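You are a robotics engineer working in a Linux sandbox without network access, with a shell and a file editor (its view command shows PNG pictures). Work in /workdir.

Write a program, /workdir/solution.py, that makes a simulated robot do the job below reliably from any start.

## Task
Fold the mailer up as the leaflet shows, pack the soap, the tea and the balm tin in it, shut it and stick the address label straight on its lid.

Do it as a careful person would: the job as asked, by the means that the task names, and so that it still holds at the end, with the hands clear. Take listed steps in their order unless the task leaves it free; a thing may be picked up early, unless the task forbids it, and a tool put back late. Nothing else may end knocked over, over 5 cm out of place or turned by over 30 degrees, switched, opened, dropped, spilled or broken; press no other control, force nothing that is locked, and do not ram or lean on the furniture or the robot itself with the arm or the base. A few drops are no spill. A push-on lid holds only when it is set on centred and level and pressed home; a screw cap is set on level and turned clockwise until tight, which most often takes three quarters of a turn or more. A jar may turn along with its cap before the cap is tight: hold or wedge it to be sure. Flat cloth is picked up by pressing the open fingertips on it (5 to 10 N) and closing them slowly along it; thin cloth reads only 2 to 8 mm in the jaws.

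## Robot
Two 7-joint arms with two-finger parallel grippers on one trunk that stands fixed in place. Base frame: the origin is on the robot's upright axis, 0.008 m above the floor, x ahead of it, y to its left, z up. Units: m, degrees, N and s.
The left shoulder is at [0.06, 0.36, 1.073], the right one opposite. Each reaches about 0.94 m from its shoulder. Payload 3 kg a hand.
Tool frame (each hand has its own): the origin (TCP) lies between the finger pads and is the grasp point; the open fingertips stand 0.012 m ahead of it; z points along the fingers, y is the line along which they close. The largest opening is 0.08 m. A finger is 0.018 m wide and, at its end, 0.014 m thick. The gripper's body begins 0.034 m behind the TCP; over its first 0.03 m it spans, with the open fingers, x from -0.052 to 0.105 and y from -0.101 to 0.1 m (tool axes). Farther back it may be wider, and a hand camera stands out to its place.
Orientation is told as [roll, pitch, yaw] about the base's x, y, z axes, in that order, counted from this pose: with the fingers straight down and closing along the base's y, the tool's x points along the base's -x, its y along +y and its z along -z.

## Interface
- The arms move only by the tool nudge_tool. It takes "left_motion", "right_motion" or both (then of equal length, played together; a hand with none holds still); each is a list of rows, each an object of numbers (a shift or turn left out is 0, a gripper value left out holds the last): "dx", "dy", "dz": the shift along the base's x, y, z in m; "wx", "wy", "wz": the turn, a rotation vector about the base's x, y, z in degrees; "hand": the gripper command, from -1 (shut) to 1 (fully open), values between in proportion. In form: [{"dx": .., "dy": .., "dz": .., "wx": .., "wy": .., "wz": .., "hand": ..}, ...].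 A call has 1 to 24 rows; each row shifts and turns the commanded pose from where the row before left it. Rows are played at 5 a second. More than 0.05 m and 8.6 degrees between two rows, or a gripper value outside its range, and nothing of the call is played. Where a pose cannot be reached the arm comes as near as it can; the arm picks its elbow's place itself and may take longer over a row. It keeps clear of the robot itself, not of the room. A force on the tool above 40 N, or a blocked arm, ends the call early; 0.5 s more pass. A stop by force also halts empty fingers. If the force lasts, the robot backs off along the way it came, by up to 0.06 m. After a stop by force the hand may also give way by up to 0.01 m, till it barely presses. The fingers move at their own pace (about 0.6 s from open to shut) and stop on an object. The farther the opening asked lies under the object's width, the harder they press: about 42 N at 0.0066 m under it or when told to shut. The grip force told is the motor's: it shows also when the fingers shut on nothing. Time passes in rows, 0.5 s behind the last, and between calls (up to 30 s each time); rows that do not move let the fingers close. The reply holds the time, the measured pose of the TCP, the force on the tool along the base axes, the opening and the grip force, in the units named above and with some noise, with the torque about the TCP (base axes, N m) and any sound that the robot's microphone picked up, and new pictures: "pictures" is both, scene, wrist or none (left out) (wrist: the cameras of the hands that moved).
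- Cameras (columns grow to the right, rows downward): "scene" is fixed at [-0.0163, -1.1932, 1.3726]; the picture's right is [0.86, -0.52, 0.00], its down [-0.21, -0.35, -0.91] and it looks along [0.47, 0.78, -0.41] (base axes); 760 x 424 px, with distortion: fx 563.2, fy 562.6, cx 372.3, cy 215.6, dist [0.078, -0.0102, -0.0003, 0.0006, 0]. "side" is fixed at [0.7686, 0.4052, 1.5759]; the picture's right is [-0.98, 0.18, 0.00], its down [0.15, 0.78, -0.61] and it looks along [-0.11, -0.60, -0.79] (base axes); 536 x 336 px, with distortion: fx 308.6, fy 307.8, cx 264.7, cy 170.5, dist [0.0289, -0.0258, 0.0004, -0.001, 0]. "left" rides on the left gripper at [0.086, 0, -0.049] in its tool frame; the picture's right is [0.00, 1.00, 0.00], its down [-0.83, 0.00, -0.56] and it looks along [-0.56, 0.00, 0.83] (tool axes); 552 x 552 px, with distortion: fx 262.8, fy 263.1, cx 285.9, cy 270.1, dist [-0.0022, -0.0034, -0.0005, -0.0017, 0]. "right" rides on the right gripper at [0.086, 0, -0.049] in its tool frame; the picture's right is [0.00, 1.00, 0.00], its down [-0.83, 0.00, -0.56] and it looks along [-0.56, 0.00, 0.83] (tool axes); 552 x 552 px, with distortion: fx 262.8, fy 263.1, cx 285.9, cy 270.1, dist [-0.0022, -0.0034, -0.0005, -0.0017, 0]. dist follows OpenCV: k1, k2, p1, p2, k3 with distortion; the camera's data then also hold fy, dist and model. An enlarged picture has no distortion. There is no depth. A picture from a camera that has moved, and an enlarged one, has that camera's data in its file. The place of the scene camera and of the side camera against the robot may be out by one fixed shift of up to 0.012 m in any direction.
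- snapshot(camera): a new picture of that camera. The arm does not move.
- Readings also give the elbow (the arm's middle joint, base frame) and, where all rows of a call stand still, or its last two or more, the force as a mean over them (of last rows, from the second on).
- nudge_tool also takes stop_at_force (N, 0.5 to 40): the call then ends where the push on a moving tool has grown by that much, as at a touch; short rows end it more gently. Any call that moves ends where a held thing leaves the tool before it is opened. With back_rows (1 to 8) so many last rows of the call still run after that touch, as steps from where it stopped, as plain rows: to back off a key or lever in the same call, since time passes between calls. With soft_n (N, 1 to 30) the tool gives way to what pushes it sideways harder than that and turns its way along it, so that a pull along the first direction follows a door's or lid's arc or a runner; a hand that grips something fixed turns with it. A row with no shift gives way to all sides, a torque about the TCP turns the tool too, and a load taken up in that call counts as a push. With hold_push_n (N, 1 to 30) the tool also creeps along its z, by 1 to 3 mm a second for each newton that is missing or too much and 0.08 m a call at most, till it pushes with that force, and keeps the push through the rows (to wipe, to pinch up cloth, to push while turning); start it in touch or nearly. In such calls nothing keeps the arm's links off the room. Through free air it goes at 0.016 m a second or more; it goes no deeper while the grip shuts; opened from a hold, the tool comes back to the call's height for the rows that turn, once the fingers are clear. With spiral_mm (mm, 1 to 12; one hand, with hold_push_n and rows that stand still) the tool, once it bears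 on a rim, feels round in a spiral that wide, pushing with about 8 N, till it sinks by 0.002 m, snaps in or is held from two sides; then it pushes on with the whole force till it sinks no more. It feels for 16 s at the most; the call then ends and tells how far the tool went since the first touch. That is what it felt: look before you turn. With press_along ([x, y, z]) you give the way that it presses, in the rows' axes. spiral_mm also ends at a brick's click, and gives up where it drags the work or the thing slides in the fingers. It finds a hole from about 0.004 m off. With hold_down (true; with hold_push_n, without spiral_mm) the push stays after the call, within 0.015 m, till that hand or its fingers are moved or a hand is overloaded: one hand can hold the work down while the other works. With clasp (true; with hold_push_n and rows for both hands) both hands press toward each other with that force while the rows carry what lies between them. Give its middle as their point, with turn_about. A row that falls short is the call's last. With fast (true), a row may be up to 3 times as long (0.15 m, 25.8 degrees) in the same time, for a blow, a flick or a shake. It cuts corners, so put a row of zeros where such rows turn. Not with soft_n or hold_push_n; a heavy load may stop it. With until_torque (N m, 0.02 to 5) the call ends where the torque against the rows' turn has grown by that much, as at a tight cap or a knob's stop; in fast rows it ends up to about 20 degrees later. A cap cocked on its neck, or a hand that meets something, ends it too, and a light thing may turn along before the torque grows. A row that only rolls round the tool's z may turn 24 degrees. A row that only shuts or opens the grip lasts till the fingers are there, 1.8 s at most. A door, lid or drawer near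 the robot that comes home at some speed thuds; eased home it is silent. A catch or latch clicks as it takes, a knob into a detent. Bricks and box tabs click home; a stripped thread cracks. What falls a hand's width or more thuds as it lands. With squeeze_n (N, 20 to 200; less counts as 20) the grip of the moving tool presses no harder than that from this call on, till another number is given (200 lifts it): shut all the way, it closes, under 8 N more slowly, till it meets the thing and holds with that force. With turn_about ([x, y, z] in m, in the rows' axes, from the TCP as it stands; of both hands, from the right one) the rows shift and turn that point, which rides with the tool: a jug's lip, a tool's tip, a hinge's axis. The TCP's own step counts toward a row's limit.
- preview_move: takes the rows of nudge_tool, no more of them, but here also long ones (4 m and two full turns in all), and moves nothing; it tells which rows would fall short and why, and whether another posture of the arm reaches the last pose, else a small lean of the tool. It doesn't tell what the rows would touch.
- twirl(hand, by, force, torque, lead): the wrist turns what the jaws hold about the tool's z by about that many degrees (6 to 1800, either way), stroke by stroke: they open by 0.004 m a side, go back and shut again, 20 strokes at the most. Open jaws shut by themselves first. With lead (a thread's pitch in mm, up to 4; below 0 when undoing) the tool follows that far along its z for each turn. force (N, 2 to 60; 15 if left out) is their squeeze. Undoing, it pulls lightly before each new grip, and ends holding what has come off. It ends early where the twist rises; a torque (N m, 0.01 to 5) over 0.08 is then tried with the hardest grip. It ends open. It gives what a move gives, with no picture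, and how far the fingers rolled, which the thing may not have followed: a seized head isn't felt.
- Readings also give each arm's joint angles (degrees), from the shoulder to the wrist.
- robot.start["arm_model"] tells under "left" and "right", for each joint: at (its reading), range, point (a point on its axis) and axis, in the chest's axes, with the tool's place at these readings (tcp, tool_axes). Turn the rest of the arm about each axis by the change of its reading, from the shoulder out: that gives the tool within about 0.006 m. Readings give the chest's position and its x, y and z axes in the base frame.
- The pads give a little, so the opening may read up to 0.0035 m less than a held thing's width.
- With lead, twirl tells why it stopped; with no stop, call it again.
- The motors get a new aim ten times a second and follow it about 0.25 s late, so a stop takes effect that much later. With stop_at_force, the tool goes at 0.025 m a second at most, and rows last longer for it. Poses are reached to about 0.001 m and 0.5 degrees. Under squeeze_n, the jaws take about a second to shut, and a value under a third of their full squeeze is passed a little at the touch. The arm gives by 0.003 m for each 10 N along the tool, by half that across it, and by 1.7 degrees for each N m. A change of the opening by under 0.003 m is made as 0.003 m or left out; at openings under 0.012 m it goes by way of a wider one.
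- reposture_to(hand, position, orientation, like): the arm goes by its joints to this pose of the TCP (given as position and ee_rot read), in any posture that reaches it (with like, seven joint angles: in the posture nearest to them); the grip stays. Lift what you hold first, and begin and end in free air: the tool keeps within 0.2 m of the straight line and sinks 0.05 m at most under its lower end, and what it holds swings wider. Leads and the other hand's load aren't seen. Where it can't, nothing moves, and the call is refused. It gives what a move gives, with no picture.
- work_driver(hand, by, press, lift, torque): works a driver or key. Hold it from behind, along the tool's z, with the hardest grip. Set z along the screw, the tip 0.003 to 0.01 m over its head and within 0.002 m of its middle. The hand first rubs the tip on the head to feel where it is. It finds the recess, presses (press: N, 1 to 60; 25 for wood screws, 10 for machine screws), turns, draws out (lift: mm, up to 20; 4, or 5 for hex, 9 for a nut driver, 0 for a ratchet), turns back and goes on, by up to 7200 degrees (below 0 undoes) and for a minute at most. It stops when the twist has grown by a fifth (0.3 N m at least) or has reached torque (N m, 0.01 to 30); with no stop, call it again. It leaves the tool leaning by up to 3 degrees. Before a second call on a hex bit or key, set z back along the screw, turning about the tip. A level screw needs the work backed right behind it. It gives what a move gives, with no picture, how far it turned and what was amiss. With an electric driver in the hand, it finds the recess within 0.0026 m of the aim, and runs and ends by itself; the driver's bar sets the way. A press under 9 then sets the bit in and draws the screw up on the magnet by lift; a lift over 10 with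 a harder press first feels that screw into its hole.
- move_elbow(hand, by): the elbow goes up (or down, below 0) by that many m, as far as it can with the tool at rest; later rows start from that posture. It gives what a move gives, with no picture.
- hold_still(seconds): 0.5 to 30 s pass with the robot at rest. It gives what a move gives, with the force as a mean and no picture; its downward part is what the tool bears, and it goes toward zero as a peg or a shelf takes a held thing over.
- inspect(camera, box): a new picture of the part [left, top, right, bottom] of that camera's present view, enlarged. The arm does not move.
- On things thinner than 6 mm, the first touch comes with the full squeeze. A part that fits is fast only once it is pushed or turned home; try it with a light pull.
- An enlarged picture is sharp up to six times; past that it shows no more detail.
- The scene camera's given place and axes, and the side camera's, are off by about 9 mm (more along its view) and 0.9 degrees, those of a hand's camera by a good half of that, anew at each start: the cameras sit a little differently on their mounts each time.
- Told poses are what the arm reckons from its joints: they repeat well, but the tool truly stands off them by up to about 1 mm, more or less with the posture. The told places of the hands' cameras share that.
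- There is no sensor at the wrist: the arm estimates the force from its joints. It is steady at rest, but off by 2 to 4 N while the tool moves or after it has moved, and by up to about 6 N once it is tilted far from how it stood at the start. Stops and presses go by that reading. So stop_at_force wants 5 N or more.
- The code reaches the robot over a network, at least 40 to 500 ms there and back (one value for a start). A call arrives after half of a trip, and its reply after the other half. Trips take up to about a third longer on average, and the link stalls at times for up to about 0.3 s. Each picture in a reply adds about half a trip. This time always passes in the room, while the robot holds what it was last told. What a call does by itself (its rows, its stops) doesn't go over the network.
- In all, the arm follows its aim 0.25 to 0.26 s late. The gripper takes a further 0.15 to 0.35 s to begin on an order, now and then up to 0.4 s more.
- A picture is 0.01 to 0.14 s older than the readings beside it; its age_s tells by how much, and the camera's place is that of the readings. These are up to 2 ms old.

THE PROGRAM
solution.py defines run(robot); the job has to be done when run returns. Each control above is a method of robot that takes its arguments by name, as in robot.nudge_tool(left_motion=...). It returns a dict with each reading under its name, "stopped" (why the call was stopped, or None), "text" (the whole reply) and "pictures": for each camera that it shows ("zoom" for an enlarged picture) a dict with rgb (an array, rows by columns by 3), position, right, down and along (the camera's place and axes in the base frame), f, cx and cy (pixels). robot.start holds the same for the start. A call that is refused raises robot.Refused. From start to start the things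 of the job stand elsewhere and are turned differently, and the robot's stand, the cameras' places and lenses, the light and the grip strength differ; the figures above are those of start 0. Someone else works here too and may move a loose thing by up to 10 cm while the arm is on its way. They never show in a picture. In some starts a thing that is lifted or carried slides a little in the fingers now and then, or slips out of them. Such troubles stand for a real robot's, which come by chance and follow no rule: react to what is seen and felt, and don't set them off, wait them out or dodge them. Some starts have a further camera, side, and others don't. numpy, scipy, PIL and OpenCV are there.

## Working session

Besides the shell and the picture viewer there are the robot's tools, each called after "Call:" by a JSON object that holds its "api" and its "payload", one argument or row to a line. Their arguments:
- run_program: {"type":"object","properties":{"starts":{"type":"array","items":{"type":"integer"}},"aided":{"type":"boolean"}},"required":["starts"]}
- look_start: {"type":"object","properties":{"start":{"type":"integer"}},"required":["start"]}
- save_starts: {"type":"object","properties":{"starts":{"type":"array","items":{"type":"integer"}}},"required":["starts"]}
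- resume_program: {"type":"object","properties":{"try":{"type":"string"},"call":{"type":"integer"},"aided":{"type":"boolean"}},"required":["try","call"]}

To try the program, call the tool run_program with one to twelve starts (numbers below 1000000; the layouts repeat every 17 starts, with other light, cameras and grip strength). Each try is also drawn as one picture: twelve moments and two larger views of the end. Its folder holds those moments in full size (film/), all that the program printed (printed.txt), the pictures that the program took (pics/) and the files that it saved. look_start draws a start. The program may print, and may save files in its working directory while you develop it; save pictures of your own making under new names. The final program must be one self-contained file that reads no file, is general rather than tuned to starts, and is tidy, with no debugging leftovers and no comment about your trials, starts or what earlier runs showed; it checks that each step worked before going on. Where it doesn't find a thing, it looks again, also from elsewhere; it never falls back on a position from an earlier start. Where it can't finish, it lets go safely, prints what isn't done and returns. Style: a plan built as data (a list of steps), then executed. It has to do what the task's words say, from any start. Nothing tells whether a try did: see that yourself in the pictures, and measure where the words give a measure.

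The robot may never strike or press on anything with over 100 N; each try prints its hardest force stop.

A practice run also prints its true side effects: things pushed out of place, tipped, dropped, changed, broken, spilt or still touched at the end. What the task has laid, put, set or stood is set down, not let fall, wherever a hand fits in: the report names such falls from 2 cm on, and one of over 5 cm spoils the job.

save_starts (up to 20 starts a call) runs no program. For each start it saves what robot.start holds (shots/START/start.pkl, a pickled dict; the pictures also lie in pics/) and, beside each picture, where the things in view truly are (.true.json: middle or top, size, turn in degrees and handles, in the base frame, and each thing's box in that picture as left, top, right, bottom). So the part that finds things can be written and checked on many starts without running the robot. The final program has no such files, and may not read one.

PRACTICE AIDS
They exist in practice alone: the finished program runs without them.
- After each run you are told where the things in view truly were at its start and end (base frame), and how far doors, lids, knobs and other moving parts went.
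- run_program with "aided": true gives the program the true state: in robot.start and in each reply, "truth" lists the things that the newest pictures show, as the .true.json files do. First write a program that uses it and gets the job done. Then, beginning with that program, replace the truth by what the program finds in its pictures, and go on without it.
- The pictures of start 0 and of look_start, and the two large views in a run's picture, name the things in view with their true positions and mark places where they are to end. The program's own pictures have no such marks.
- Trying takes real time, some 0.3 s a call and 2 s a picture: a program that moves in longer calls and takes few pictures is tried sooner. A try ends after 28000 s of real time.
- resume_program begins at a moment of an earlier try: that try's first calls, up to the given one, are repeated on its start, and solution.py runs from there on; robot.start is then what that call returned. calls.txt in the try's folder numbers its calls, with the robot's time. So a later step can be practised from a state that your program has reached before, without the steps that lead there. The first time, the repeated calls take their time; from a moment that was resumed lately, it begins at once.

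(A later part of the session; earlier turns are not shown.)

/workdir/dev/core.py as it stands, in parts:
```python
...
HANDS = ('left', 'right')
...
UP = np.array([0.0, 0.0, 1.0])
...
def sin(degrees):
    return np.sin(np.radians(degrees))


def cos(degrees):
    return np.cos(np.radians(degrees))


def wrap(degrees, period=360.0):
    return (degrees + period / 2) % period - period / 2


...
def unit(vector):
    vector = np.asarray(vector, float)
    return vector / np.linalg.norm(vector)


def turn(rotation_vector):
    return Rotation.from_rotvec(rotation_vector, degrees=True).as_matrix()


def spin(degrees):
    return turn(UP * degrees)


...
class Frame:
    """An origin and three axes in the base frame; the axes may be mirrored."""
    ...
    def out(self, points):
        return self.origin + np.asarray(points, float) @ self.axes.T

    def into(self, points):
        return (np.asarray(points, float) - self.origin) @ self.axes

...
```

Call:
{"api": "run_program", "payload": {
  "starts": [19,22,24,26],
  "aided": true
}}

```text
start 19: the program crashed; ended at 26 s after 11 calls; force stops 0; side effects: none; picture: runs/085_start19/film.png
truly, at the start (base frame, m): mailer middle [0.414, 0.06, 0.745], turned -94.0 degrees; soap middle [0.577, 0.354, 0.754], turned -23.0 degrees; mailer inside top [0.418, 0.06, 0.746], turned -94.0 degrees; tea middle [0.57, 0.253, 0.754], turned -89.0 degrees; balm tin middle [0.618, -0.204, 0.754], turned 29.0 degrees; address label middle [0.512, -0.326, 0.818], turned -103.0 degrees; label feeder middle [0.551, -0.335, 0.781], turned -103.0 degrees; mailer left back ear middle [0.501, 0.176, 0.745], turned to 0.0 degrees (shut 90.0, open 0.0); mailer left inner wall middle [0.428, 0.252, 0.745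], turned to 0.0 degrees (shut 90.0, open 0.0); mailer left wall top middle [0.426, 0.221, 0.745], turned to 0.0 degrees (shut 90.0, open 0.0); mailer right lid wing middle [0.564, -0.064, 0.745], turned to 0.0 degrees (shut 90.0, open 0.0); mailer left outer wall middle [0.424, 0.191, 0.745], turned to -0.0 degrees (shut 90.0, open 0.0); mailer left lid wing middle [0.581, 0.159, 0.745], turned to 0.0 degrees (shut 90.0, open 0.0); mailer right back ear middle [0.483, -0.068, 0.745], turned to 0.0 degrees (shut 90.0, open 0.0); mailer right inner wall middle [0.399, -0.131, 0.745], turned to 0.0 degrees (shut 90.0, open 0.0); mailer left front ear middle [0.345, 0.189, 0.745], turned to -0.0 degrees (shut 90.0, open 0.0)
truly, at the end (base frame, m): mailer middle [0.414, 0.06, 0.745], turned -94.0 degrees; soap middle [0.577, 0.354, 0.754], turned -23.0 degrees; mailer inside top [0.418, 0.06, 0.746], turned -94.0 degrees; tea middle [0.57, 0.253, 0.754], turned -89.0 degrees; balm tin middle [0.618, -0.204, 0.754], turned 29.0 degrees; address label middle [0.512, -0.326, 0.818], turned -103.0 degrees; mailer left inner wall middle [0.428, 0.252, 0.745], turned to 0.0 degrees (shut 90.0, open 0.0); mailer left wall top middle [0.426, 0.221, 0.745], turned to 0.0 degrees (shut 90.0, open 0.0); mailer left outer wall middle [0.424, 0.191, 0.745], turned to -0.0 degrees (shut 90.0, open 0.0); mailer left front ear middle [0.345, 0.189, 0.745], turned to -0.0 degrees (shut 90.0, open 0.0); mailer left back ear middle [0.501, 0.176, 0.745], turned to 0.0 degrees (shut 90.0, open 0.0); mailer front wall middle [0.334, 0.066, 0.745], turned to -0.0 degrees (shut 90.0, open 0.0); mailer left lid wing middle [0.581, 0.159, 0.745], turned to 0.0 degrees (shut 90.0, open 0.0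); mailer back wall middle [0.494, 0.054, 0.745], turned to -0.0 degrees (shut 90.0, open 0.0); mailer lid middle [0.572, 0.048, 0.745], turned to -0.0 degrees (shut 90.0, open 0.0); label feeder middle [0.551, -0.335, 0.781], turned -103.0 degrees
truly, parts that move: mailer left back ear turns from 90 (shut) to 0 (open) degrees: 0 at the start, 0 to 0 on the way, 0 at the end; mailer left inner wall turns from 90 (shut) to 0 (open) degrees: 0 at the start, 0 to 0 on the way, 0 at the end; mailer left wall top turns from 90 (shut) to 0 (open) degrees: 0 at the start, 0 to 0 on the way, 0 at the end; mailer right lid wing turns from 90 (shut) to 0 (open) degrees: 0 at the start, 0 to 0 on the way, 0 at the end; mailer left outer wall turns from 90 (shut) to 0 (open) degrees: -0 at the start, -0 to -0 on the way, -0 at the end; mailer left lid wing turns from 90 (shut) to 0 (open) degrees: 0 at the start, 0 to 0 on the way, 0 at the end; mailer right back ear turns from 90 (shut) to 0 (open) degrees: 0 at the start, 0 to 0 on the way, 0 at the end; mailer right inner wall turns from 90 (shut) to 0 (open) degrees: 0 at the start, 0 to 0 on the way, 0 at the end
Traceback (most recent call last):
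  File "solution.py", line 850, in run
    rig.travel(h,eye_pose(p,s*tw,sl,s*ro),1050); snap(h,f'near{i} {h}')
    ~~~~~~~~~~^^^^^^^^^^^^^^^^^^^^^^^^^^^^^^^^^
  File "solution.py", line 309, in travel
    self.ready_elbow(hand, [station[hand] for station in self.stations({hand: [goal, *ahead]}, 40, 12)])
    ~~~~~~~~~~~~~~~~^^^^^^^^^^^^^^^^^^^^^^^^^^^^^^^^^^^^^^^^^^^^^^^^^^^^^^^^^^^^^^^^^^^^^^^^^^^^^^^^^^^^
  File "solution.py", line 211, in ready_elbow
    self.reposture(hand, self.aim[hand], joints)
    ~~~~~~~~~~~~~~^^^^^^^^^^^^^^^^^^^^^^^^^^^^^^
  File "solution.py", line 195, in reposture
    self.reply = self.robot.reposture_to(hand=hand, position=(pose.p / 1000).tolist(), orientation=angles.tolist(), like=joints.tolist())
                 ~~~~~~~~~~~~~~~~~~~~~~~^^^^^^^^^^^^^^^^^^^^^^^^^^^^^^^^^^^^^^^^^^^^^^^^^^^^^^^^^^^^^^^^^^^^^^^^^^^^^^^^^^^^^^^^^^^^^^^^^
  File "solution.py", line 737, in f
    r=getattr(s.r,name)(**k); s.n+=1; s.note(r)
Refused: it found no way there; nothing moved

start 22: the program ran to its end; ended at 62 s after 28 calls; force stops 0; side effects: none; picture: runs/085_start22/film.png
truly, at the start (base frame, m): mailer middle [0.576, -0.229, 0.751], turned 83.0 degrees; soap middle [0.496, 0.232, 0.761], turned 160.0 degrees; mailer inside top [0.572, -0.229, 0.753], turned 83.0 degrees; tea middle [0.497, 0.066, 0.761], turned 123.0 degrees; balm tin middle [0.419, -0.465, 0.76], turned 24.0 degrees; address label middle [0.738, -0.513, 0.825], turned -99.0 degrees; mailer left lid wing middle [0.404, -0.321, 0.751], turned to 0.0 degrees (shut 90.0, open 0.0); mailer left back ear middle [0.483, -0.342, 0.751], turned to 0.0 degrees (shut 90.0, open 0.0); mailer right inner wall middle [0.599, -0.039, 0.751], turned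 to 0.0 degrees (shut 90.0, open 0.0); mailer left inner wall middle [0.552, -0.42, 0.751], turned to 0.0 degrees (shut 90.0, open 0.0); mailer left wall top middle [0.556, -0.39, 0.751], turned to 0.0 degrees (shut 90.0, open 0.0); mailer right back ear middle [0.513, -0.098, 0.751], turned to 0.0 degrees (shut 90.0, open 0.0); mailer right lid wing middle [0.431, -0.099, 0.751], turned to 0.0 degrees (shut 90.0, open 0.0); mailer left outer wall middle [0.56, -0.36, 0.751], turned to -0.0 degrees (shut 90.0, open 0.0); mailer right wall top middle [0.595, -0.069, 0.751], turned to 0.0 degrees (shut 90.0, open 0.0); mailer lid middle [0.418, -0.21, 0.751], turned to -0.0 degrees (shut 90.0, open 0.0)
truly, at the end (base frame, m): mailer middle [0.576, -0.23, 0.751], turned 83.0 degrees; soap middle [0.496, 0.232, 0.761], turned 160.0 degrees; mailer inside top [0.572, -0.229, 0.753], turned 83.0 degrees; tea middle [0.497, 0.066, 0.761], turned 123.0 degrees; balm tin middle [0.419, -0.465, 0.76], turned 24.0 degrees; address label middle [0.738, -0.513, 0.825], turned -99.0 degrees; mailer left lid wing middle [0.404, -0.321, 0.751], turned to 0.0 degrees (shut 90.0, open 0.0); mailer left back ear middle [0.483, -0.342, 0.751], turned to 0.0 degrees (shut 90.0, open 0.0); mailer left inner wall middle [0.552, -0.42, 0.751], turned to -0.0 degrees (shut 90.0, open 0.0); mailer left wall top middle [0.556, -0.39, 0.751], turned to -0.0 degrees (shut 90.0, open 0.0); mailer left outer wall middle [0.56, -0.36, 0.751], turned to 0.0 degrees (shut 90.0, open 0.0); mailer lid middle [0.418, -0.21, 0.751], turned to 0.0 degrees (shut 90.0, open 0.0); mailer tuck flap middle [0.344, -0.201, 0.751], turned to -0.0 degrees (shut 90.0, open 0.0); mailer back wall middle [0.496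, -0.22, 0.751], turned to -0.0 degrees (shut 90.0, open 0.0)
truly, parts that move: mailer left lid wing turns from 90 (shut) to 0 (open) degrees: 0 at the start, 0 to 0 on the way, 0 at the end; mailer left back ear turns from 90 (shut) to 0 (open) degrees: 0 at the start, 0 to 0 on the way, 0 at the end; mailer right inner wall turns from 90 (shut) to 0 (open) degrees: 0 at the start, 0 to 0 on the way, 0 at the end; mailer left inner wall turns from 90 (shut) to 0 (open) degrees: 0 at the start, 0 to 0 on the way, -0 at the end; mailer left wall top turns from 90 (shut) to 0 (open) degrees: 0 at the start, 0 to 0 on the way, -0 at the end; mailer right back ear turns from 90 (shut) to 0 (open) degrees: 0 at the start, 0 to 0 on the way, 0 at the end; mailer right lid wing turns from 90 (shut) to 0 (open) degrees: 0 at the start, 0 to 0 on the way, 0 at the end; mailer left outer wall turns from 90 (shut) to 0 (open) degrees: -0 at the start, -0 to -0 on the way, 0 at the end
749.7499999999999 749.6

start 24: the program ran to its end; ended at 65 s after 28 calls; force stops 0; side effects: none; picture: runs/085_start24/film.png
truly, at the start (base frame, m): mailer middle [0.73, -0.053, 0.743], turned 115.0 degrees; soap middle [0.497, 0.368, 0.752], turned -31.0 degrees; mailer inside top [0.726, -0.054, 0.744], turned 115.0 degrees; tea middle [0.704, 0.217, 0.752], turned -63.0 degrees; balm tin middle [0.493, -0.37, 0.752], turned 41.0 degrees; address label middle [0.669, -0.365, 0.816], turned -61.0 degrees; mailer left lid wing middle [0.634, -0.222, 0.743], turned to 0.0 degrees (shut 90.0, open 0.0); mailer tuck flap middle [0.519, -0.152, 0.743], turned to -0.0 degrees (shut 90.0, open 0.0); mailer lid middle [0.587, -0.12, 0.743], turned to -0.0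 degrees (shut 90.0, open 0.0); label feeder middle [0.705, -0.345, 0.779], turned -61.0 degrees; mailer right inner wall middle [0.648, 0.121, 0.743], turned to 0.0 degrees (shut 90.0, open 0.0); mailer left back ear middle [0.711, -0.197, 0.743], turned to 0.0 degrees (shut 90.0, open 0.0); mailer right wall top middle [0.661, 0.094, 0.743], turned to 0.0 degrees (shut 90.0, open 0.0); mailer right back ear middle [0.607, 0.025, 0.743], turned to 0.0 degrees (shut 90.0, open 0.0); mailer back wall middle [0.658, -0.087, 0.743], turned to -0.0 degrees (shut 90.0, open 0.0); mailer right outer wall middle [0.674, 0.066, 0.743], turned to -0.0 degrees (shut 90.0, open 0.0)
truly, at the end (base frame, m): mailer middle [0.73, -0.053, 0.743], turned 115.0 degrees; soap middle [0.497, 0.368, 0.752], turned -31.0 degrees; mailer inside top [0.727, -0.054, 0.744], turned 115.0 degrees; tea middle [0.704, 0.217, 0.752], turned -63.0 degrees; balm tin middle [0.493, -0.37, 0.752], turned 41.0 degrees; address label middle [0.669, -0.365, 0.816], turned -61.0 degrees
truly, parts that move: mailer left lid wing turns from 90 (shut) to 0 (open) degrees: 0 at the start, 0 to 0 on the way, 0 at the end; mailer tuck flap turns from 90 (shut) to 0 (open) degrees: -0 at the start, -0 to -0 on the way, -0 at the end; mailer lid turns from 90 (shut) to 0 (open) degrees: -0 at the start, -0 to -0 on the way, 0 at the end; mailer right inner wall turns from 90 (shut) to 0 (open) degrees: 0 at the start, 0 to 0 on the way, 0 at the end; mailer left back ear turns from 90 (shut) to 0 (open) degrees: 0 at the start, 0 to 0 on the way, 0 at the end; mailer right wall top turns from 90 (shut) to 0 (open) degrees: 0 at the start, 0 to 0 on the way, 0 at the end; mailer right back ear turns from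 90 (shut) to 0 (open) degrees: 0 at the start, 0 to 0 on the way, 0 at the end; mailer back wall turns from 90 (shut) to 0 (open) degrees: -0 at the start, -0 to -0 on the way, -0 at the end
741.25 740.7

start 26: the program crashed; ended at 57 s after 24 calls; force stops 0; side effects: none; picture: runs/085_start26/film.png
truly, at the start (base frame, m): mailer middle [0.554, -0.116, 0.738], turned 98.0 degrees; soap middle [0.677, 0.214, 0.748], turned -165.0 degrees; mailer inside top [0.551, -0.117, 0.74], turned 98.0 degrees; tea middle [0.506, 0.309, 0.748], turned -176.0 degrees; balm tin middle [0.414, -0.363, 0.747], turned 80.0 degrees; address label middle [0.654, -0.417, 0.812], turned -82.0 degrees; mailer left inner wall middle [0.583, -0.306, 0.738], turned to 0.0 degrees (shut 90.0, open 0.0); label feeder middle [0.694, -0.412, 0.774], turned -82.0 degrees; mailer left wall top middle [0.578, -0.277, 0.738], turned to 0.0 degrees (shut 90.0, open 0.0); leaflet middle [0.922, 0.069, 0.869], turned -93.0 degrees; mailer left outer wall middle [0.574, -0.246, 0.738], turned to -0.0 degrees (shut 90.0, open 0.0); mailer left back ear middle [0.495, -0.249, 0.738], turned to 0.0 degrees (shut 90.0, open 0.0); mailer right front ear middle [0.614, 0.017, 0.738], turned to -0.0 degrees (shut 90.0, open 0.0); mailer right inner wall middle [0.526, 0.074, 0.738], turned to 0.0 degrees (shut 90.0, open 0.0); mailer right wall top middle [0.531, 0.044, 0.738], turned to 0.0 degrees (shut 90.0, open 0.0); mailer left front ear middle [0.65, -0.226, 0.738], turned to -0.0 degrees (shut 90.0, open 0.0)
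truly, at the end (base frame, m): mailer middle [0.554, -0.116, 0.738], turned 98.0 degrees; soap middle [0.677, 0.214, 0.748], turned -165.0 degrees; mailer inside top [0.55, -0.117, 0.74], turned 98.0 degrees; tea middle [0.506, 0.309, 0.748], turned -176.0 degrees; balm tin middle [0.414, -0.363, 0.747], turned 80.0 degrees; address label middle [0.654, -0.417, 0.812], turned -82.0 degrees; mailer left lid wing middle [0.413, -0.25, 0.738], turned to 0.0 degrees (shut 90.0, open 0.0); mailer left back ear middle [0.495, -0.249, 0.738], turned to 0.0 degrees (shut 90.0, open 0.0); mailer left wall top middle [0.578, -0.277, 0.738], turned to -0.0 degrees (shut 90.0, open 0.0); mailer left inner wall middle [0.582, -0.307, 0.738], turned to -0.0 degrees (shut 90.0, open 0.0); mailer left outer wall middle [0.574, -0.246, 0.738], turned to 0.0 degrees (shut 90.0, open 0.0); mailer lid middle [0.398, -0.14, 0.738], turned to 0.0 degrees (shut 90.0, open 0.0); mailer tuck flap middle [0.324, -0.15, 0.738], turned to -0.0 degrees (shut 90.0, open 0.0); mailer back wall middle [0.475, -0.128, 0.738], turned to -0.0 degrees (shut 90.0, open 0.0); mailer left front ear middle [0.65, -0.226, 0.738], turned to 0.0 degrees (shut 90.0, open 0.0); label feeder middle [0.694, -0.412, 0.774], turned -82.0 degrees
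truly, parts that move: mailer left inner wall turns from 90 (shut) to 0 (open) degrees: 0 at the start, 0 to 0 on the way, -0 at the end; mailer left wall top turns from 90 (shut) to 0 (open) degrees: 0 at the start, 0 to 0 on the way, -0 at the end; mailer left outer wall turns from 90 (shut) to 0 (open) degrees: -0 at the start, -0 to -0 on the way, 0 at the end; mailer left back ear turns from 90 (shut) to 0 (open) degrees: 0 at the start, 0 to 0 on the way, 0 at the end; mailer right front ear turns from 90 (shut) to 0 (open) degrees: -0 at the start, -0 to -0 on the way, 0 at the end; mailer right inner wall turns from 90 (shut) to 0 (open) degrees: 0 at the start, 0 to 0 on the way, 0 at the end; mailer right wall top turns from 90 (shut) to 0 (open) degrees: 0 at the start, 0 to 0 on the way, -0 at the end; mailer left front ear turns from 90 (shut) to 0 (open) degrees: -0 at the start, -0 to -0 on the way, 0 at the end
Traceback (most recent call last):
  File "solution.py", line 850, in run
    rig.travel(h,eye_pose(p,s*tw,sl,s*ro),1050); snap(h,f'near{i} {h}')
    ~~~~~~~~~~^^^^^^^^^^^^^^^^^^^^^^^^^^^^^^^^^
  File "solution.py", line 309, in travel
    self.ready_elbow(hand, [station[hand] for station in self.stations({hand: [goal, *ahead]}, 40, 12)])
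    ~~~~~~~~~~~~~~~~^^^^^^^^^^^^^^^^^^^^^^^^^^^^^^^^^^^^^^^^^^^^^^^^^^^^^^^^^^^^^^^^^^^^^^^^^^^^^^^^^^^^
  File "solution.py", line 211, in ready_elbow
    self.reposture(hand, self.aim[hand], joints)
    ~~~~~~~~~~~~~~^^^^^^^^^^^^^^^^^^^^^^^^^^^^^^
  File "solution.py", line 195, in reposture
    self.reply = self.robot.reposture_to(hand=hand, position=(pose.p / 1000).tolist(), orientation=angles.tolist(), like=joints.tolist())
                 ~~~~~~~~~~~~~~~~~~~~~~~^^^^^^^^^^^^^^^^^^^^^^^^^^^^^^^^^^^^^^^^^^^^^^^^^^^^^^^^^^^^^^^^^^^^^^^^^^^^^^^^^^^^^^^^^^^^^^^^^
  File "solution.py", line 737, in f
    r=getattr(s.r,name)(**k); s.n+=1; s.note(r)
Refused: it found no way there; nothing moved
```

```bash
cd /workdir && tail -6 runs/085_start19/joints.txt; tail -5 runs/085_start26/joints.txt; python3 - <<'E'
import pickle,cv2,numpy as np
D=pickle.load(open('runs/085_start24/survey.pkl','rb'))
ims=[cv2.resize(v['rgb'],(300,300),interpolation=cv2.INTER_AREA) for k,v in D.items() if k not in('truth','touch')]
cv2.imwrite('/tmp/m.png',np.vstack([np.hstack(ims[:5]),np.hstack(ims[5:])])[...,::-1])
print({k:v for k,v in D['soap'].items() if k!='rgb'})
E
```

```text
2 repos -122   60  141  148  -33   86   26|   4  -44   -9  150   -7   74  -13  2  2 elbow_out/reposture
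3 repos -122   60  141  148  -33   86   26|-132   61  139  148  -35   87   15  2  2 elbow_out/reposture
6 nudge  -98   39  124  144  -12   64   35|-132   61  139  148  -35   87   15  2  3 travel
8 repos  -91   46  119  144  -20   66   42|-132   61  139  148  -35   87   15  1  3 travel/ready_elbow/reposture
9 repos  -82   59  113  143  -33   72   53|-132   61  139  148  -35   87   15  1  4 travel/ready_elbow/reposture
10 nudge -118   66  128  171  -68   52  -43|-132   61  139  148  -35   87   15  2  3 travel
18 nudge -110   69  135  147  -41   94   35|-132   61  139  148  -35   87   15  2  3 travel
19 nudge -110   69  135  147  -41   94   35|-107   38  123  144  -12   67   25  3  2 travel
21 repos -110   69  135  147  -41   94   35|-100   45  118  143  -20   70   32  3  4 travel/ready_elbow/reposture
22 repos -110   69  135  147  -41   94   35| -91   59  113  142  -33   76   43  3  5 travel/ready_elbow/reposture
23 nudge -110   69  135  147  -41   94   35|-125   63  120  167  -69   47  -57  3  1 travel
{'position': array([0.398 , 0.4278, 0.9253]), 'right': array([ 5.141e-01,  8.577e-01, -5.000e-04]), 'down': array([ 0.7091, -0.4247,  0.5628]), 'along': array([ 0.4826, -0.2897, -0.8266]), 'f': 262.8, 'cx': 285.9, 'cy': 270.1, 'fy': 263.1, 'dist': array([-0.0022, -0.0034, -0.0005, -0.0017,  0.    ]), 'model': 'radial', 'age_s': 0.053, 'hand': 'left'}
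```

View /tmp/m.png

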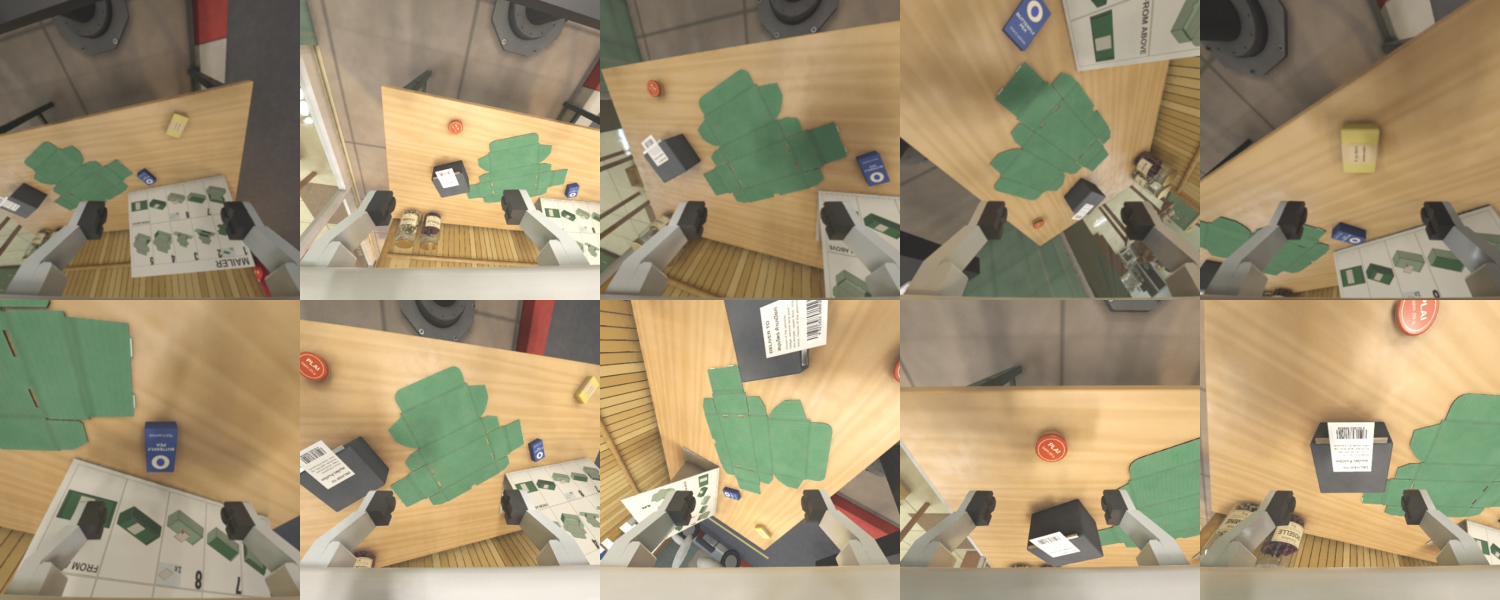

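```bash
cd /workdir && cat > /tmp/o.py <<'E'
import json,glob,pickle,numpy as np,cv2
np.set_printoptions(precision=2,suppress=True,linewidth=200)
S={}
def add(p,T):
    zt=T['mailer']['foot_top_z'][0]
    def col(P):
        d=np.array(P)-p['position']; z=d@p['along']; u=(p['cx']+p['f']*(d@p['right'])/z).round().astype(int); v=(p['cy']+p['f']*(d@p['down'])/z).round().astype(int)
        H,W=p['rgb'].shape[:2]
        if u.min()<0 or u.max()>=W or v.min()<0 or v.max()>=(350 if H==552 else H): return None
        return np.median(p['rgb'][v,u],0)+8
    a=np.linspace(0,6.28,24); ring=np.c_[np.cos(a),np.sin(a),a*0]
    for n,r in(('soap',.02),('tea',.018),('balm tin',.017),('mailer',.05),('address label',.027)):
        if n not in T: continue
        c=np.array([*T[n]['centre'][:2],T[n]['foot_top_z'][1]]); x=col(c+ring*r)
        if x is None: continue
        S.setdefault(n,[]).append([np.log(x[0]/x[1]),np.log(x[1]/x[2]),x.max()-8])
        if n in('soap','balm tin'):
            w=col([*c[:2],zt]+ring*.07)
            if w is not None:
                S.setdefault('wood',[]).append([np.log(w[0]/w[1]),np.log(w[1]/w[2]),w.max()-8])
                if n=='soap':
                    h=lambda x:(x[0]-x[1])/(x[0]-x[2]); S.setdefault('hue soap,wood,diff',[]).append([h(x),h(w),h(w)-h(x)])
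for s in range(17):
    st=pickle.load(open(f'shots/{s}/start.pkl','rb'))
    A={t['name']:t for f in glob.glob(f'shots/{s}/pics/*.true.json') for t in json.load(open(f))['things']}
    for c in('left','right'): add(st['pictures'][c],A)
for f in glob.glob('runs/*/survey.pkl'):
    D=pickle.load(open(f,'rb'))
    for k,p in D.items():
        if k not in('truth','touch'): add(p,D['truth'])
for n,v in S.items(): print(n,len(v),'\n',np.percentile(v,[0,5,25,50,75,95,100],axis=0).T)
E
python3 /tmp/o.py
```

```text
soap 24 
 [[  0.01   0.07   0.11   0.13   0.15   0.18   0.22]
 [  0.27   0.28   0.33   0.35   0.39   0.46   0.47]
 [146.5  162.47 178.5  190.25 209.12 230.25 234.5 ]]
wood 41 
 [[  0.06   0.13   0.17   0.2    0.23   0.25   0.28]
 [  0.18   0.24   0.31   0.33   0.35   0.39   0.42]
 [131.5  139.5  162.   173.   186.5  223.   255.  ]]
hue soap,wood,diff 19 
 [[0.04 0.22 0.27 0.32 0.35 0.39 0.45]
 [0.2  0.35 0.41 0.46 0.48 0.5  0.51]
 [0.05 0.07 0.12 0.13 0.15 0.17 0.18]]
mailer 37 
 [[ -0.43  -0.35  -0.31  -0.27  -0.25  -0.24  -0.22]
 [  0.18   0.19   0.25   0.27   0.29   0.32   0.33]
 [103.   105.4  113.   125.5  135.   155.8  177.  ]]
tea 28 
 [[ -0.14  -0.13  -0.09  -0.07   0.03   0.11   0.19]
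 [ -0.38  -0.36  -0.34  -0.3   -0.17   0.05   0.12]
 [ 76.    89.28 108.25 122.5  136.5  190.7  206.  ]]
balm tin 24 
 [[  0.01   0.29   0.47   0.53   0.62   0.7    0.73]
 [ -0.02   0.09   0.25   0.31   0.34   0.37   0.38]
 [115.   116.88 139.75 153.75 178.38 234.65 251.  ]]
address label 12 
 [[  0.     0.     0.     0.01   0.03   0.05   0.05]
 [  0.     0.     0.01   0.04   0.06   0.07   0.07]
 [130.5  152.5  179.25 197.5  232.5  254.72 255.  ]]
```

```bash
cd /workdir && cat > dev/sight.py <<'E'


PANELS = {
    'front wall': ('base', (0, -52.5), [(-100, -52.5), (-100, -106.6), (100, -106.6), (100, -52.5)]),
    'back wall': ('base', (0, 52.5), [(-100, 52.5), (-100, 107.3), (100, 107.3), (100, 52.5)]),
    'lid': ('back wall', (0, 107.3), [(-92.3, 107.3), (-92.3, 209.1), (92.3, 209.1), (92.3, 107.3)]),
    'tuck': ('lid', (0, 209.1), [(-86.5, 209.1), (-86.5, 236), (-80, 251), (-65, 257), (65, 257), (80, 251), (86.5, 236), (86.5, 209.1)]),
    'front ear': ('front wall', (100, 0), [(100, -55), (147.3, -59), (147.3, -89), (122, -103.5), (100, -103.5)]),
    'back ear': ('back wall', (100, 0), [(100, 55), (147.3, 59), (147.3, 89), (122, 103.5), (100, 103.5)]),
    'wing': ('lid', (92.3, 0), [(92.3, 109), (106, 114), (121, 128), (137, 153), (137, 185), (92.3, 202)]),
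    'outer wall': ('base', (103.3, 0), [(103.3, -53.5), (158.3, -53.5), (158.3, 53.5), (103.3, 53.5)]),
    'wall top': ('outer wall', (158.3, 0), [(158.3, -50), (165.1, -50), (165.1, 50), (158.3, 50)]),
    'inner wall': ('wall top', (165.1, 0), [(165.1, -49), (216.7, -46), (216.7, 46), (165.1, 49)]),
}
MAP_CORNER, MAP_CELL, MAP_SHAPE = np.array([100.0, -920.0]), 4.0, (240, 420)


def slab(length, width, bottom, top):
    return np.array([(x * length / 2, y * width / 2, z) for x in (-1, 1) for y in (-1, 1) for z in (bottom, top)])


def drum(radius, bottom, top):
    return np.array([(radius * cos(angle), radius * sin(angle), z) for angle in range(0, 360, 15) for z in (bottom, top)])


def mailer_faces(folds, eye):
    """The face that each panel shows to the eye; the left half mirrors the right."""
    places, faces = {'base': (np.eye(3), UP * 1.5)}, [slab(206.6, 105, 3, 3)]
    for name, (parent, hinge, outline) in PANELS.items():
        hinge, (R, shift) = np.append(hinge, 0.0), places[parent]
        fold = turn(np.cross(unit(hinge), UP) * folds.get(name, 0))
        R, shift = places[name] = R @ fold, shift + R @ (hinge - fold @ hinge)
        for mirror in [(1, 1, 1), (-1, 1, 1)][:2 if hinge[0] else 1]:
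            points, normal = (np.array(outline) @ R[:, :2].T + shift) * mirror, R[:, 2] * mirror
            faces.append(points + 1.5 * normal * np.tanh((eye - points[0]) @ normal / 5))
    return faces


def map_cells(height):
    cells = MAP_CORNER + MAP_CELL * np.moveaxis(np.indices(MAP_SHAPE), 0, -1)
    return np.dstack([cells, np.full(MAP_SHAPE, height)])


def painted(shape, outlines):
    """A mask with the convex hulls of the outlines (as column, row) filled."""
    mask = np.zeros(shape, np.uint8)
    for outline in outlines:
        cv2.fillConvexPoly(mask, cv2.convexHull(np.int32(np.clip(outline, -5000, 5000) * 8)), 1, shift=3)
    return mask


def sampled(image, pixels):
    return cv2.remap(image, np.float32(pixels), None, cv2.INTER_LINEAR)


def disc(radius):
    return cv2.getStructuringElement(cv2.MORPH_ELLIPSE, (2 * radius + 1,) * 2)


class View:
    """One picture of a hand's camera, split into how much each pixel has of each colour of the job."""

    def __init__(self, picture, mount):
        self.focal, self.centre = np.array([picture['f'], picture.get('fy', picture['f'])]), np.array([picture['cx'], picture['cy']])
        self.told = Frame(np.array(picture['position']) * 1000, np.column_stack([picture[key] for key in ('right', 'down', 'along')]))
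        self.mount = mount
        lens = np.vstack([np.column_stack([np.diag(self.focal), self.centre]), UP])
        rgb = cv2.undistort(np.float32(picture['rgb']), lens, np.array(picture.get('dist', np.zeros(5))))
        red, green, blue = cv2.split(np.log(cv2.GaussianBlur(rgb, (0, 0), 0.8) + 8))
        warm, sallow = red - green, green - blue
        rays = (np.dstack(np.indices(warm.shape)[::-1]) - self.centre) / self.focal
        fingers = (rays[..., 1] > 0.33) & (np.abs(rays[..., 0]) > 0.35) & (np.abs(rays[..., 0]) < 0.25 + rays[..., 1] * 1.2)
        self.clear = cv2.erode(np.float32(~fingers & (rays[..., 1] < 0.75) & (rgb.max(axis=2) > 0)), disc(3))
        wood = (warm > 0.1) & (warm < 0.35) & (sallow > 0.2) & (self.clear > 0)
        yellow = cv2.GaussianBlur(sallow - 1.5 * warm, (0, 0), 1)
        yellow -= np.median(yellow[wood]) if wood.any() else 0
        tints = {'green': np.minimum((0.15 - warm) / 0.4, sallow / 0.2),
                 'blue': (0.15 - sallow) / 0.35,
                 'yellow': np.minimum(np.minimum(yellow / 0.13, (warm + 0.04) / 0.08), sallow / 0.3),
                 'red': np.minimum(-yellow / 0.4, warm / 0.3),
                 'white': (blue - np.median(blue[wood] if wood.any() else blue) + 0.4) / 1.1,
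                 'wood': np.minimum(np.minimum(warm / 0.16, (sallow - 0.08) / 0.22), (0.5 - warm) / 0.2)}
        self.tints = {name: np.clip(tint, 0, 1) for name, tint in tints.items()}

    def camera(self):
        return Frame(self.told.out(self.mount[:3]), self.told.axes @ turn(self.mount[3:]))

    def project(self, points):
        rays = self.camera().into(points)
        return rays[..., :2] / np.maximum(rays[..., 2:], 1) * self.focal + self.centre

    def from_above(self, tint, height):
        """A map of the tint on that level, from -1 to 1, with 0 where this view does not reach."""
        return sampled((2 * self.tints[tint] - 1) * self.clear, self.project(map_cells(height)))


class Thing:
    """Something of one tint, made of convex solids, whose state holds its place, its yaw and its other measures."""

    def __init__(self, tint, solids, level, symmetry=360, **state):
        self.tint, self.solids, self.level, self.symmetry = tint, solids, level, symmetry
        self.state = {'x': 550.0, 'y': 0.0, 'z': 0.0, 'yaw': 0.0, **state}

    @property
    def frame(self):
        return Frame([self.state[key] for key in 'xyz'], spin(self.state['yaw']))

    def corners(self, view):
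        frame = self.frame
        return [frame.out(solid) for solid in self.solids(self.state, frame.into(view.told.origin))]

    def search(self, views, allowed, span=180):
        """Puts the thing on the allowed map cell, and at the yaw, where its outline suits the views best."""
        level, start, best = self.state['z'] + self.level, self.state['yaw'], (-np.inf,)
        maps = [view.from_above(self.tint, level) for view in views]
        for self.state['yaw'] in start + np.arange(-min(span, self.symmetry / 2), min(span, self.symmetry / 2), 7.5):
            score = 0
            for view, tint in zip(views, maps):
                eye = view.told.origin
                shades = [(eye + (solid - eye) * (eye[2] - level) / np.maximum(eye[2] - solid[:, 2:], 60)
                           - self.frame.origin)[:, 1::-1] / MAP_CELL for solid in self.corners(view)]
                half = int(min(np.abs(np.vstack(shades)).max() + 6, 90))
                inside = painted((2 * half + 1,) * 2, [shade + half for shade in shades])
                rim = cv2.dilate(inside, disc(4)) - inside
                score = score + cv2.filter2D(tint, -1, inside / max(inside.sum(), 1) - rim / max(rim.sum(), 1), borderType=cv2.BORDER_CONSTANT)
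            score = np.where(allowed, score, -99)
            cell = np.unravel_index(score.argmax(), MAP_SHAPE)
            best = max(best, (score[cell], *(MAP_CORNER + MAP_CELL * np.array(cell)), wrap(self.state['yaw'])))
        self.state.update(zip(('x', 'y', 'yaw'), best[1:]))

    def edges(self, view, reach):
        """Points of the outline (as weights of the corners), their normals, and where the tint ends along these."""
        outlines = [view.project(solid) for solid in self.corners(view)]
        pixels, weights, normals, first = np.vstack(outlines), [], [], 0
        pick = np.eye(len(pixels))
        for outline in outlines:
            hull = first + cv2.convexHull(np.float32(outline), returnPoints=False).ravel()
            first += len(outline)
            for a, b in zip(hull, np.roll(hull, -1)):
                along = pixels[b] - pixels[a]
                count = int(np.clip(np.linalg.norm(along) / 4, 1, 150))
                for part in (np.arange(count) + 0.5) / count:
                    weights.append(pick[a] * (1 - part) + pick[b] * part)
                    normals.append(unit((along[1] + 1e-9, -along[0])))
        weights, normals, offsets = np.array(weights), np.array(normals), np.arange(-reach - 2, reach + 2.1, 0.5)
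        lines = (weights @ pixels)[:, None] + normals[:, None] * offsets[:, None]
        covered = sampled(np.float32(painted(view.clear.shape, outlines)), lines[:, (offsets >= 2) & (offsets <= 4)])
        shown = (covered.max(axis=1) < 0.3) & (sampled(view.clear, lines[:, np.abs(offsets) <= 4]).min(axis=1) > 0.9)
        tint = sampled(view.tints[self.tint], lines) - 0.5
        ends = (tint[:, 3:-4] > 0) & (tint[:, 4:-3] <= 0) & (tint[:, :-7] - tint[:, 7:] > 0.35)
        nearest = 3 + np.where(ends, np.abs(offsets[3:-4] + 0.25), np.inf).argmin(axis=1)
        found = np.flatnonzero(shown & ends.any(axis=1))
        inner, outer = tint[found, nearest[found]], tint[found, nearest[found] + 1]
        spots = lines[found, nearest[found]] + normals[found] * (0.5 * inner / (inner - outer))[:, None]
        return weights[found], normals[found], spots, shown.sum()

    def fit(self, views, doubts, mounts=(), reaches=(10, 7, 4, 2)):
        """Adjusts the measures named in `doubts`, and the mounts, to the views. Tells the share of the outline that was found."""
        mount_doubt = np.tile([5, 5, 5, 0.5, 0.5, 0.5], len(mounts))
        prior = np.array([0, *(self.state[name] for name in doubts), *0 * mount_doubt])
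        scale = np.array([0.7, *doubts.values(), *mount_doubt])
        values = np.concatenate([prior[:1 + len(doubts)], *mounts])

        def misses(values):
            self.state.update(zip(doubts, values[1:]))
            for mount, part in zip(mounts, values[1 + len(doubts):].reshape(-1, 6)):
                mount[:] = part
            return np.concatenate([((weights @ view.project(np.vstack(self.corners(view))) - spots) * normals).sum(axis=1) + values[0]
                                   for view, (weights, normals, spots, _) in zip(views, edges)])

        for reach in reaches:
            edges = [self.edges(view, reach) for view in views]
            miss = misses(values)
            slopes = np.column_stack([(misses(values + step) - miss) / 0.01 for step in np.diag(scale * 0.01)])
            change = np.zeros(len(values))
            for _ in range(6):
                trust = 0.3 / (1 + ((miss + slopes @ change) / (0.25 * reach)) ** 2)
                change = np.linalg.solve(slopes.T * trust @ slopes + np.eye(len(values)), (prior - values) / scale - slopes.T * trust @ miss)
            values = values + change * scale
            miss = misses(values)
        return (np.abs(miss) < 1.5).sum() / max(sum(edge[3] for edge in edges), 12)
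E
cat > dev/off.py <<'E'
import sys,pickle,glob,json,time
exec(''.join(open(f'/workdir/dev/{n}.py').read() for n in('core','sight')))
np.set_printoptions(precision=1,suppress=True,linewidth=200)
def overlay(pic,view,things,k=1):
    im=cv2.resize(np.ascontiguousarray(pic['rgb'][...,::-1]),None,fx=k,fy=k)
    for t in things:
        for s in t.corners(view): cv2.polylines(im,[cv2.convexHull(np.int32(((view.project(s)+.5)*k-.5).clip(-5000,5000)*8))],True,(255,0,255),1,cv2.LINE_AA,3)
    return im
def grid(ims,n,f='/tmp/m.png'):
    ims=ims+[ims[0]*0]*(-len(ims)%n); cv2.imwrite(f,np.vstack([np.hstack(ims[i:i+n]) for i in range(0,len(ims),n)]))
E
cat > /tmp/o.py <<'E'
exec(open('/workdir/dev/off.py').read())
O=[]
for f in sorted(glob.glob('/workdir/runs/*/survey.pkl')):
    D=pickle.load(open(f,'rb')); T=D['truth']; mounts={h:np.zeros(6) for h in HANDS}
    K=[k for k in D if k[:4] in('surv','near')]; V=[View(D[k],mounts[D[k]['hand']]) for k in K]
    m=Thing('green',mailer_faces,3,z=740.); t=time.time()
    m.search(V[:2],np.ones(MAP_SHAPE,bool)); print(m.state,time.time()-t)
    print(m.fit(V[:2],dict(x=30,y=30,z=15,yaw=10)),m.state,time.time()-t)
    print(m.fit(V,dict(x=30,y=30,z=15,yaw=10),list(mounts.values()),(10,7,4,2,2)),np.array(list(m.state.values())),mounts,time.time()-t)
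    print(T['mailer']['centre'],T['mailer']['yaw'],D['touch'])
    U,W=np.meshgrid(np.arange(-225,225.1,.25),np.arange(262,-112,-.25)); P=m.frame.out(np.dstack([U,W,U*0+3]))
    for k,v in zip(K,V):
        if k[:4]=='near': px=v.project(P); O.append((sampled(v.tints['green']*v.clear,px),sampled(v.clear,px)))
a,b=np.sum(O,0); a=(a+a[:,::-1])/(b+b[:,::-1]); np.save('/tmp/a.npy',a)
c=max(cv2.findContours(np.uint8(a>.5),cv2.RETR_EXTERNAL,cv2.CHAIN_APPROX_NONE)[0],key=len); c=cv2.approxPolyDP(c,2,True)[:,0]*(.25,-.25)+(-225,262)
print([tuple(map(float,p)) for p in c if p[0]>=0])
E
python3 /tmp/o.py
```

```text
{'x': np.float64(584.0), 'y': np.float64(-220.0), 'z': 740.0, 'yaw': np.float64(82.5)} 0.41251420974731445
0.9306569343065694 {'x': np.float64(574.0726888788076), 'y': np.float64(-222.4766738907085), 'z': np.float64(753.3872405349589), 'yaw': np.float64(83.27826516872845)} 0.4822123050689697
0.9588665447897623 [ 575.5 -229.3  747.7   83. ] {'left': array([ 2.1, -0.8, -0.9, -0.1, -0.1,  0.2]), 'right': array([-5.5,  0.4,  2.9,  0.5, -0.3,  0.3])} 0.9264039993286133
[0.576, -0.23, 0.751] 83.0 749.6
{'x': np.float64(732.0), 'y': np.float64(-56.0), 'z': 740.0, 'yaw': np.float64(112.5)} 0.4179210662841797
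0.6359223300970874 {'x': np.float64(729.4412210335818), 'y': np.float64(-56.41976743009762), 'z': np.float64(733.031573086839), 'yaw': np.float64(115.80143166344972)} 0.4815673828125
0.9708454810495627 [730.  -52.6 740.2 115.2] {'left': array([-5.1, -4.4,  2.4, -0. , -0.4,  0. ]), 'right': array([ 5.6,  1.4, -3.3, -0.2,  0. ,  0.4])} 0.9129493236541748
[0.73, -0.053, 0.743] 115.0 740.7
[(2.75, -96.5), (5.5, -97.75), (12.5, -105.25), (17.5, -106.5), (95.25, -106.25), (105.75, -103.75), (122.0, -102.75), (141.5, -92.5), (146.0, -88.75), (147.25, -83.75), (147.25, -63.5), (145.5, -55.75), (147.25, -54.0), (156.25, -52.5), (162.25, -48.75), (209.75, -46.5), (214.75, -45.5), (216.25, -43.75), (218.5, -34.75), (218.75, -30.75), (218.5, -20.0), (216.75, -12.75), (216.75, 13.25), (218.5, 20.0), (218.5, 35.0), (215.75, 44.5), (213.25, 46.0), (164.5, 48.75), (160.75, 49.5), (155.75, 52.5), (146.25, 54.25), (145.25, 55.25), (147.25, 62.75), (147.25, 85.5), (146.25, 88.5), (143.5, 91.0), (124.0, 102.0), (118.25, 103.25), (104.25, 104.25), (100.75, 105.5), (97.0, 108.75), (98.0, 110.75), (108.0, 116.0), (116.75, 123.5), (123.5, 131.25), (134.75, 148.5), (136.75, 152.75), (137.25, 157.0), (137.0, 182.5), (136.25, 184.5), (133.75, 186.5), (96.75, 199.75), (93.25, 202.0), (91.25, 207.25), (87.75, 210.5), (87.0, 212.25), (87.0, 236.25), (85.0, 243.75), (80.75, 250.0), (72.75, 255.25), (62.75, 257.0)]
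```

```bash
cd /workdir; ls runs/052_start15; for r in 040 052 058 063; do echo "== $r"; f=$(ls runs/${r}_start15/*.py 2>/dev/null | head -1); [ -n "$f" ] && sed -n '/^def run/,$p' $f | cut -c1-220; done
```

```text
calls.txt
film
film.png
pics
printed.txt
sheet.png
solution.py
== 040
def run(robot):
    rig=Rig(Spy(robot)); ZT[0]=731.6
    M=Frame([600,0,ZT[0]],spin(-90))
    fold_ear(rig,M,'left',1,74); shot('be',M=M,cam='side')
== 052
def run(robot):
    rig=Rig(Spy(robot)); ZT[0]=731.6
    M=tframe()
    rig.move({'left':rig.aim['left']._replace(p=rig.aim['left'].p+(0,110,0))})
    N=Frame([600,0,ZT[0]],spin(-90))
    rig.travel('left',N.pose((-300,-50,200),(0,-1,0),76),ZT[0]+200)
    take_wall(rig,M,'right',70)
    rig.move({'right':[wall_hold(Frame(M.origin+(N.origin-M.origin)*t,spin(M.yaw+wrap(N.yaw-M.yaw)*t)),1,70,0) for t in np.linspace(0,1,13)[1:]]})
    M=N
    brace_wall(rig,M,'right'); rep('braced',M); print(SPY.n)
    fold_ear(rig,M,'left',-1,85)
    fold_ear(rig,M,'left',1,70)
    rig.travel('left',N.pose((-250,-50,130),(0,-1,0),76),ZT[0]+80)
    leave_wall(rig,M,'right')
    rig.travel('right',N.pose((250,-50,130),(0,-1,0),76),ZT[0]+130)
    rep('left',M); M=tframe()
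    take_wall(rig,M,'left'); brace_wall(rig,M,'left')
    fold_ear(rig,M,'right',-1,85)
    fold_ear(rig,M,'right',1,62)
    rig.travel('right',N.pose((250,-50,130),(0,-1,0),76),ZT[0]+80); print(SPY.n)
    lift_side(rig,M,'right'); print(SPY.n)
    rep('end',M,True); shot('end',M=M,half=250,c=(0,0,60),cam='side')
== 058
def run(robot):
    rig=Rig(Spy(robot)); ZT[0]=731.6
    M=Frame([602,0,ZT[0]],spin(-90))
    rig.aim['left']=raised(wall_hold(M,-1,85,0,79),-4)
    rig.move({'right':rig.aim['right']._replace(p=rig.aim['right'].p+(0,-25,0))})
    M=tframe()
    raise_back(rig,M,'right')
    leave_wall(rig,M,'left')
    take_wall(rig,M,'right'); brace_wall(rig,M,'right',90); print(SPY.n); rep('braced',M,True)
    rig.travel('left',corner_hold(M,-1,74,40,-12),ZT[0]+100)
    stepwise(rig,'left',[corner_hold(M,-1,a,40,p) for a,p in ((74,-4),(74,0),(74,4),(80,4),(85,4),(90,4))],M,step=4)
    rig.grip('left',0); rep(rig.gap('left'),M)
    rig.grip('right',30); rig.move({'right':drawn_back(rig.aim['right'],70)}); rep('left go',M,True); print(SPY.n)
    shot('a',M=M,c=(-100,0,50),half=120)
== 063
def run(robot):
    rig=Rig(Spy(robot)); ZT[0]=731.6
    M=tframe(); rig.aim['left']=rig.aim['left']._replace(gap=0)
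    rig.grip('left',40); rig.move({'left':raised(rig.aim['left'],70)}); rep('free',M,True)
    rig.travel('left',M.pose((-250,-20,120),(0,-1,0),40),ZT[0]+100)
    take_wall(rig,M,'right',83); rep('taken',M)
    lift_side(rig,M,'left',83); print(SPY.n)
    roll_side(rig,tframe(),'left'); print(SPY.n)
    rig.travel('left',M.pose((-250,-20,150),(0,-1,0),40),ZT[0]+100)
    leave_wall(rig,M,'right',84); rig.travel('right',M.pose((250,-20,150),(0,-1,0),40),ZT[0]+100); rep('end',M,True); print(SPY.n)
    shot('w', M=M); shot('s',M=M,cam='side')
```

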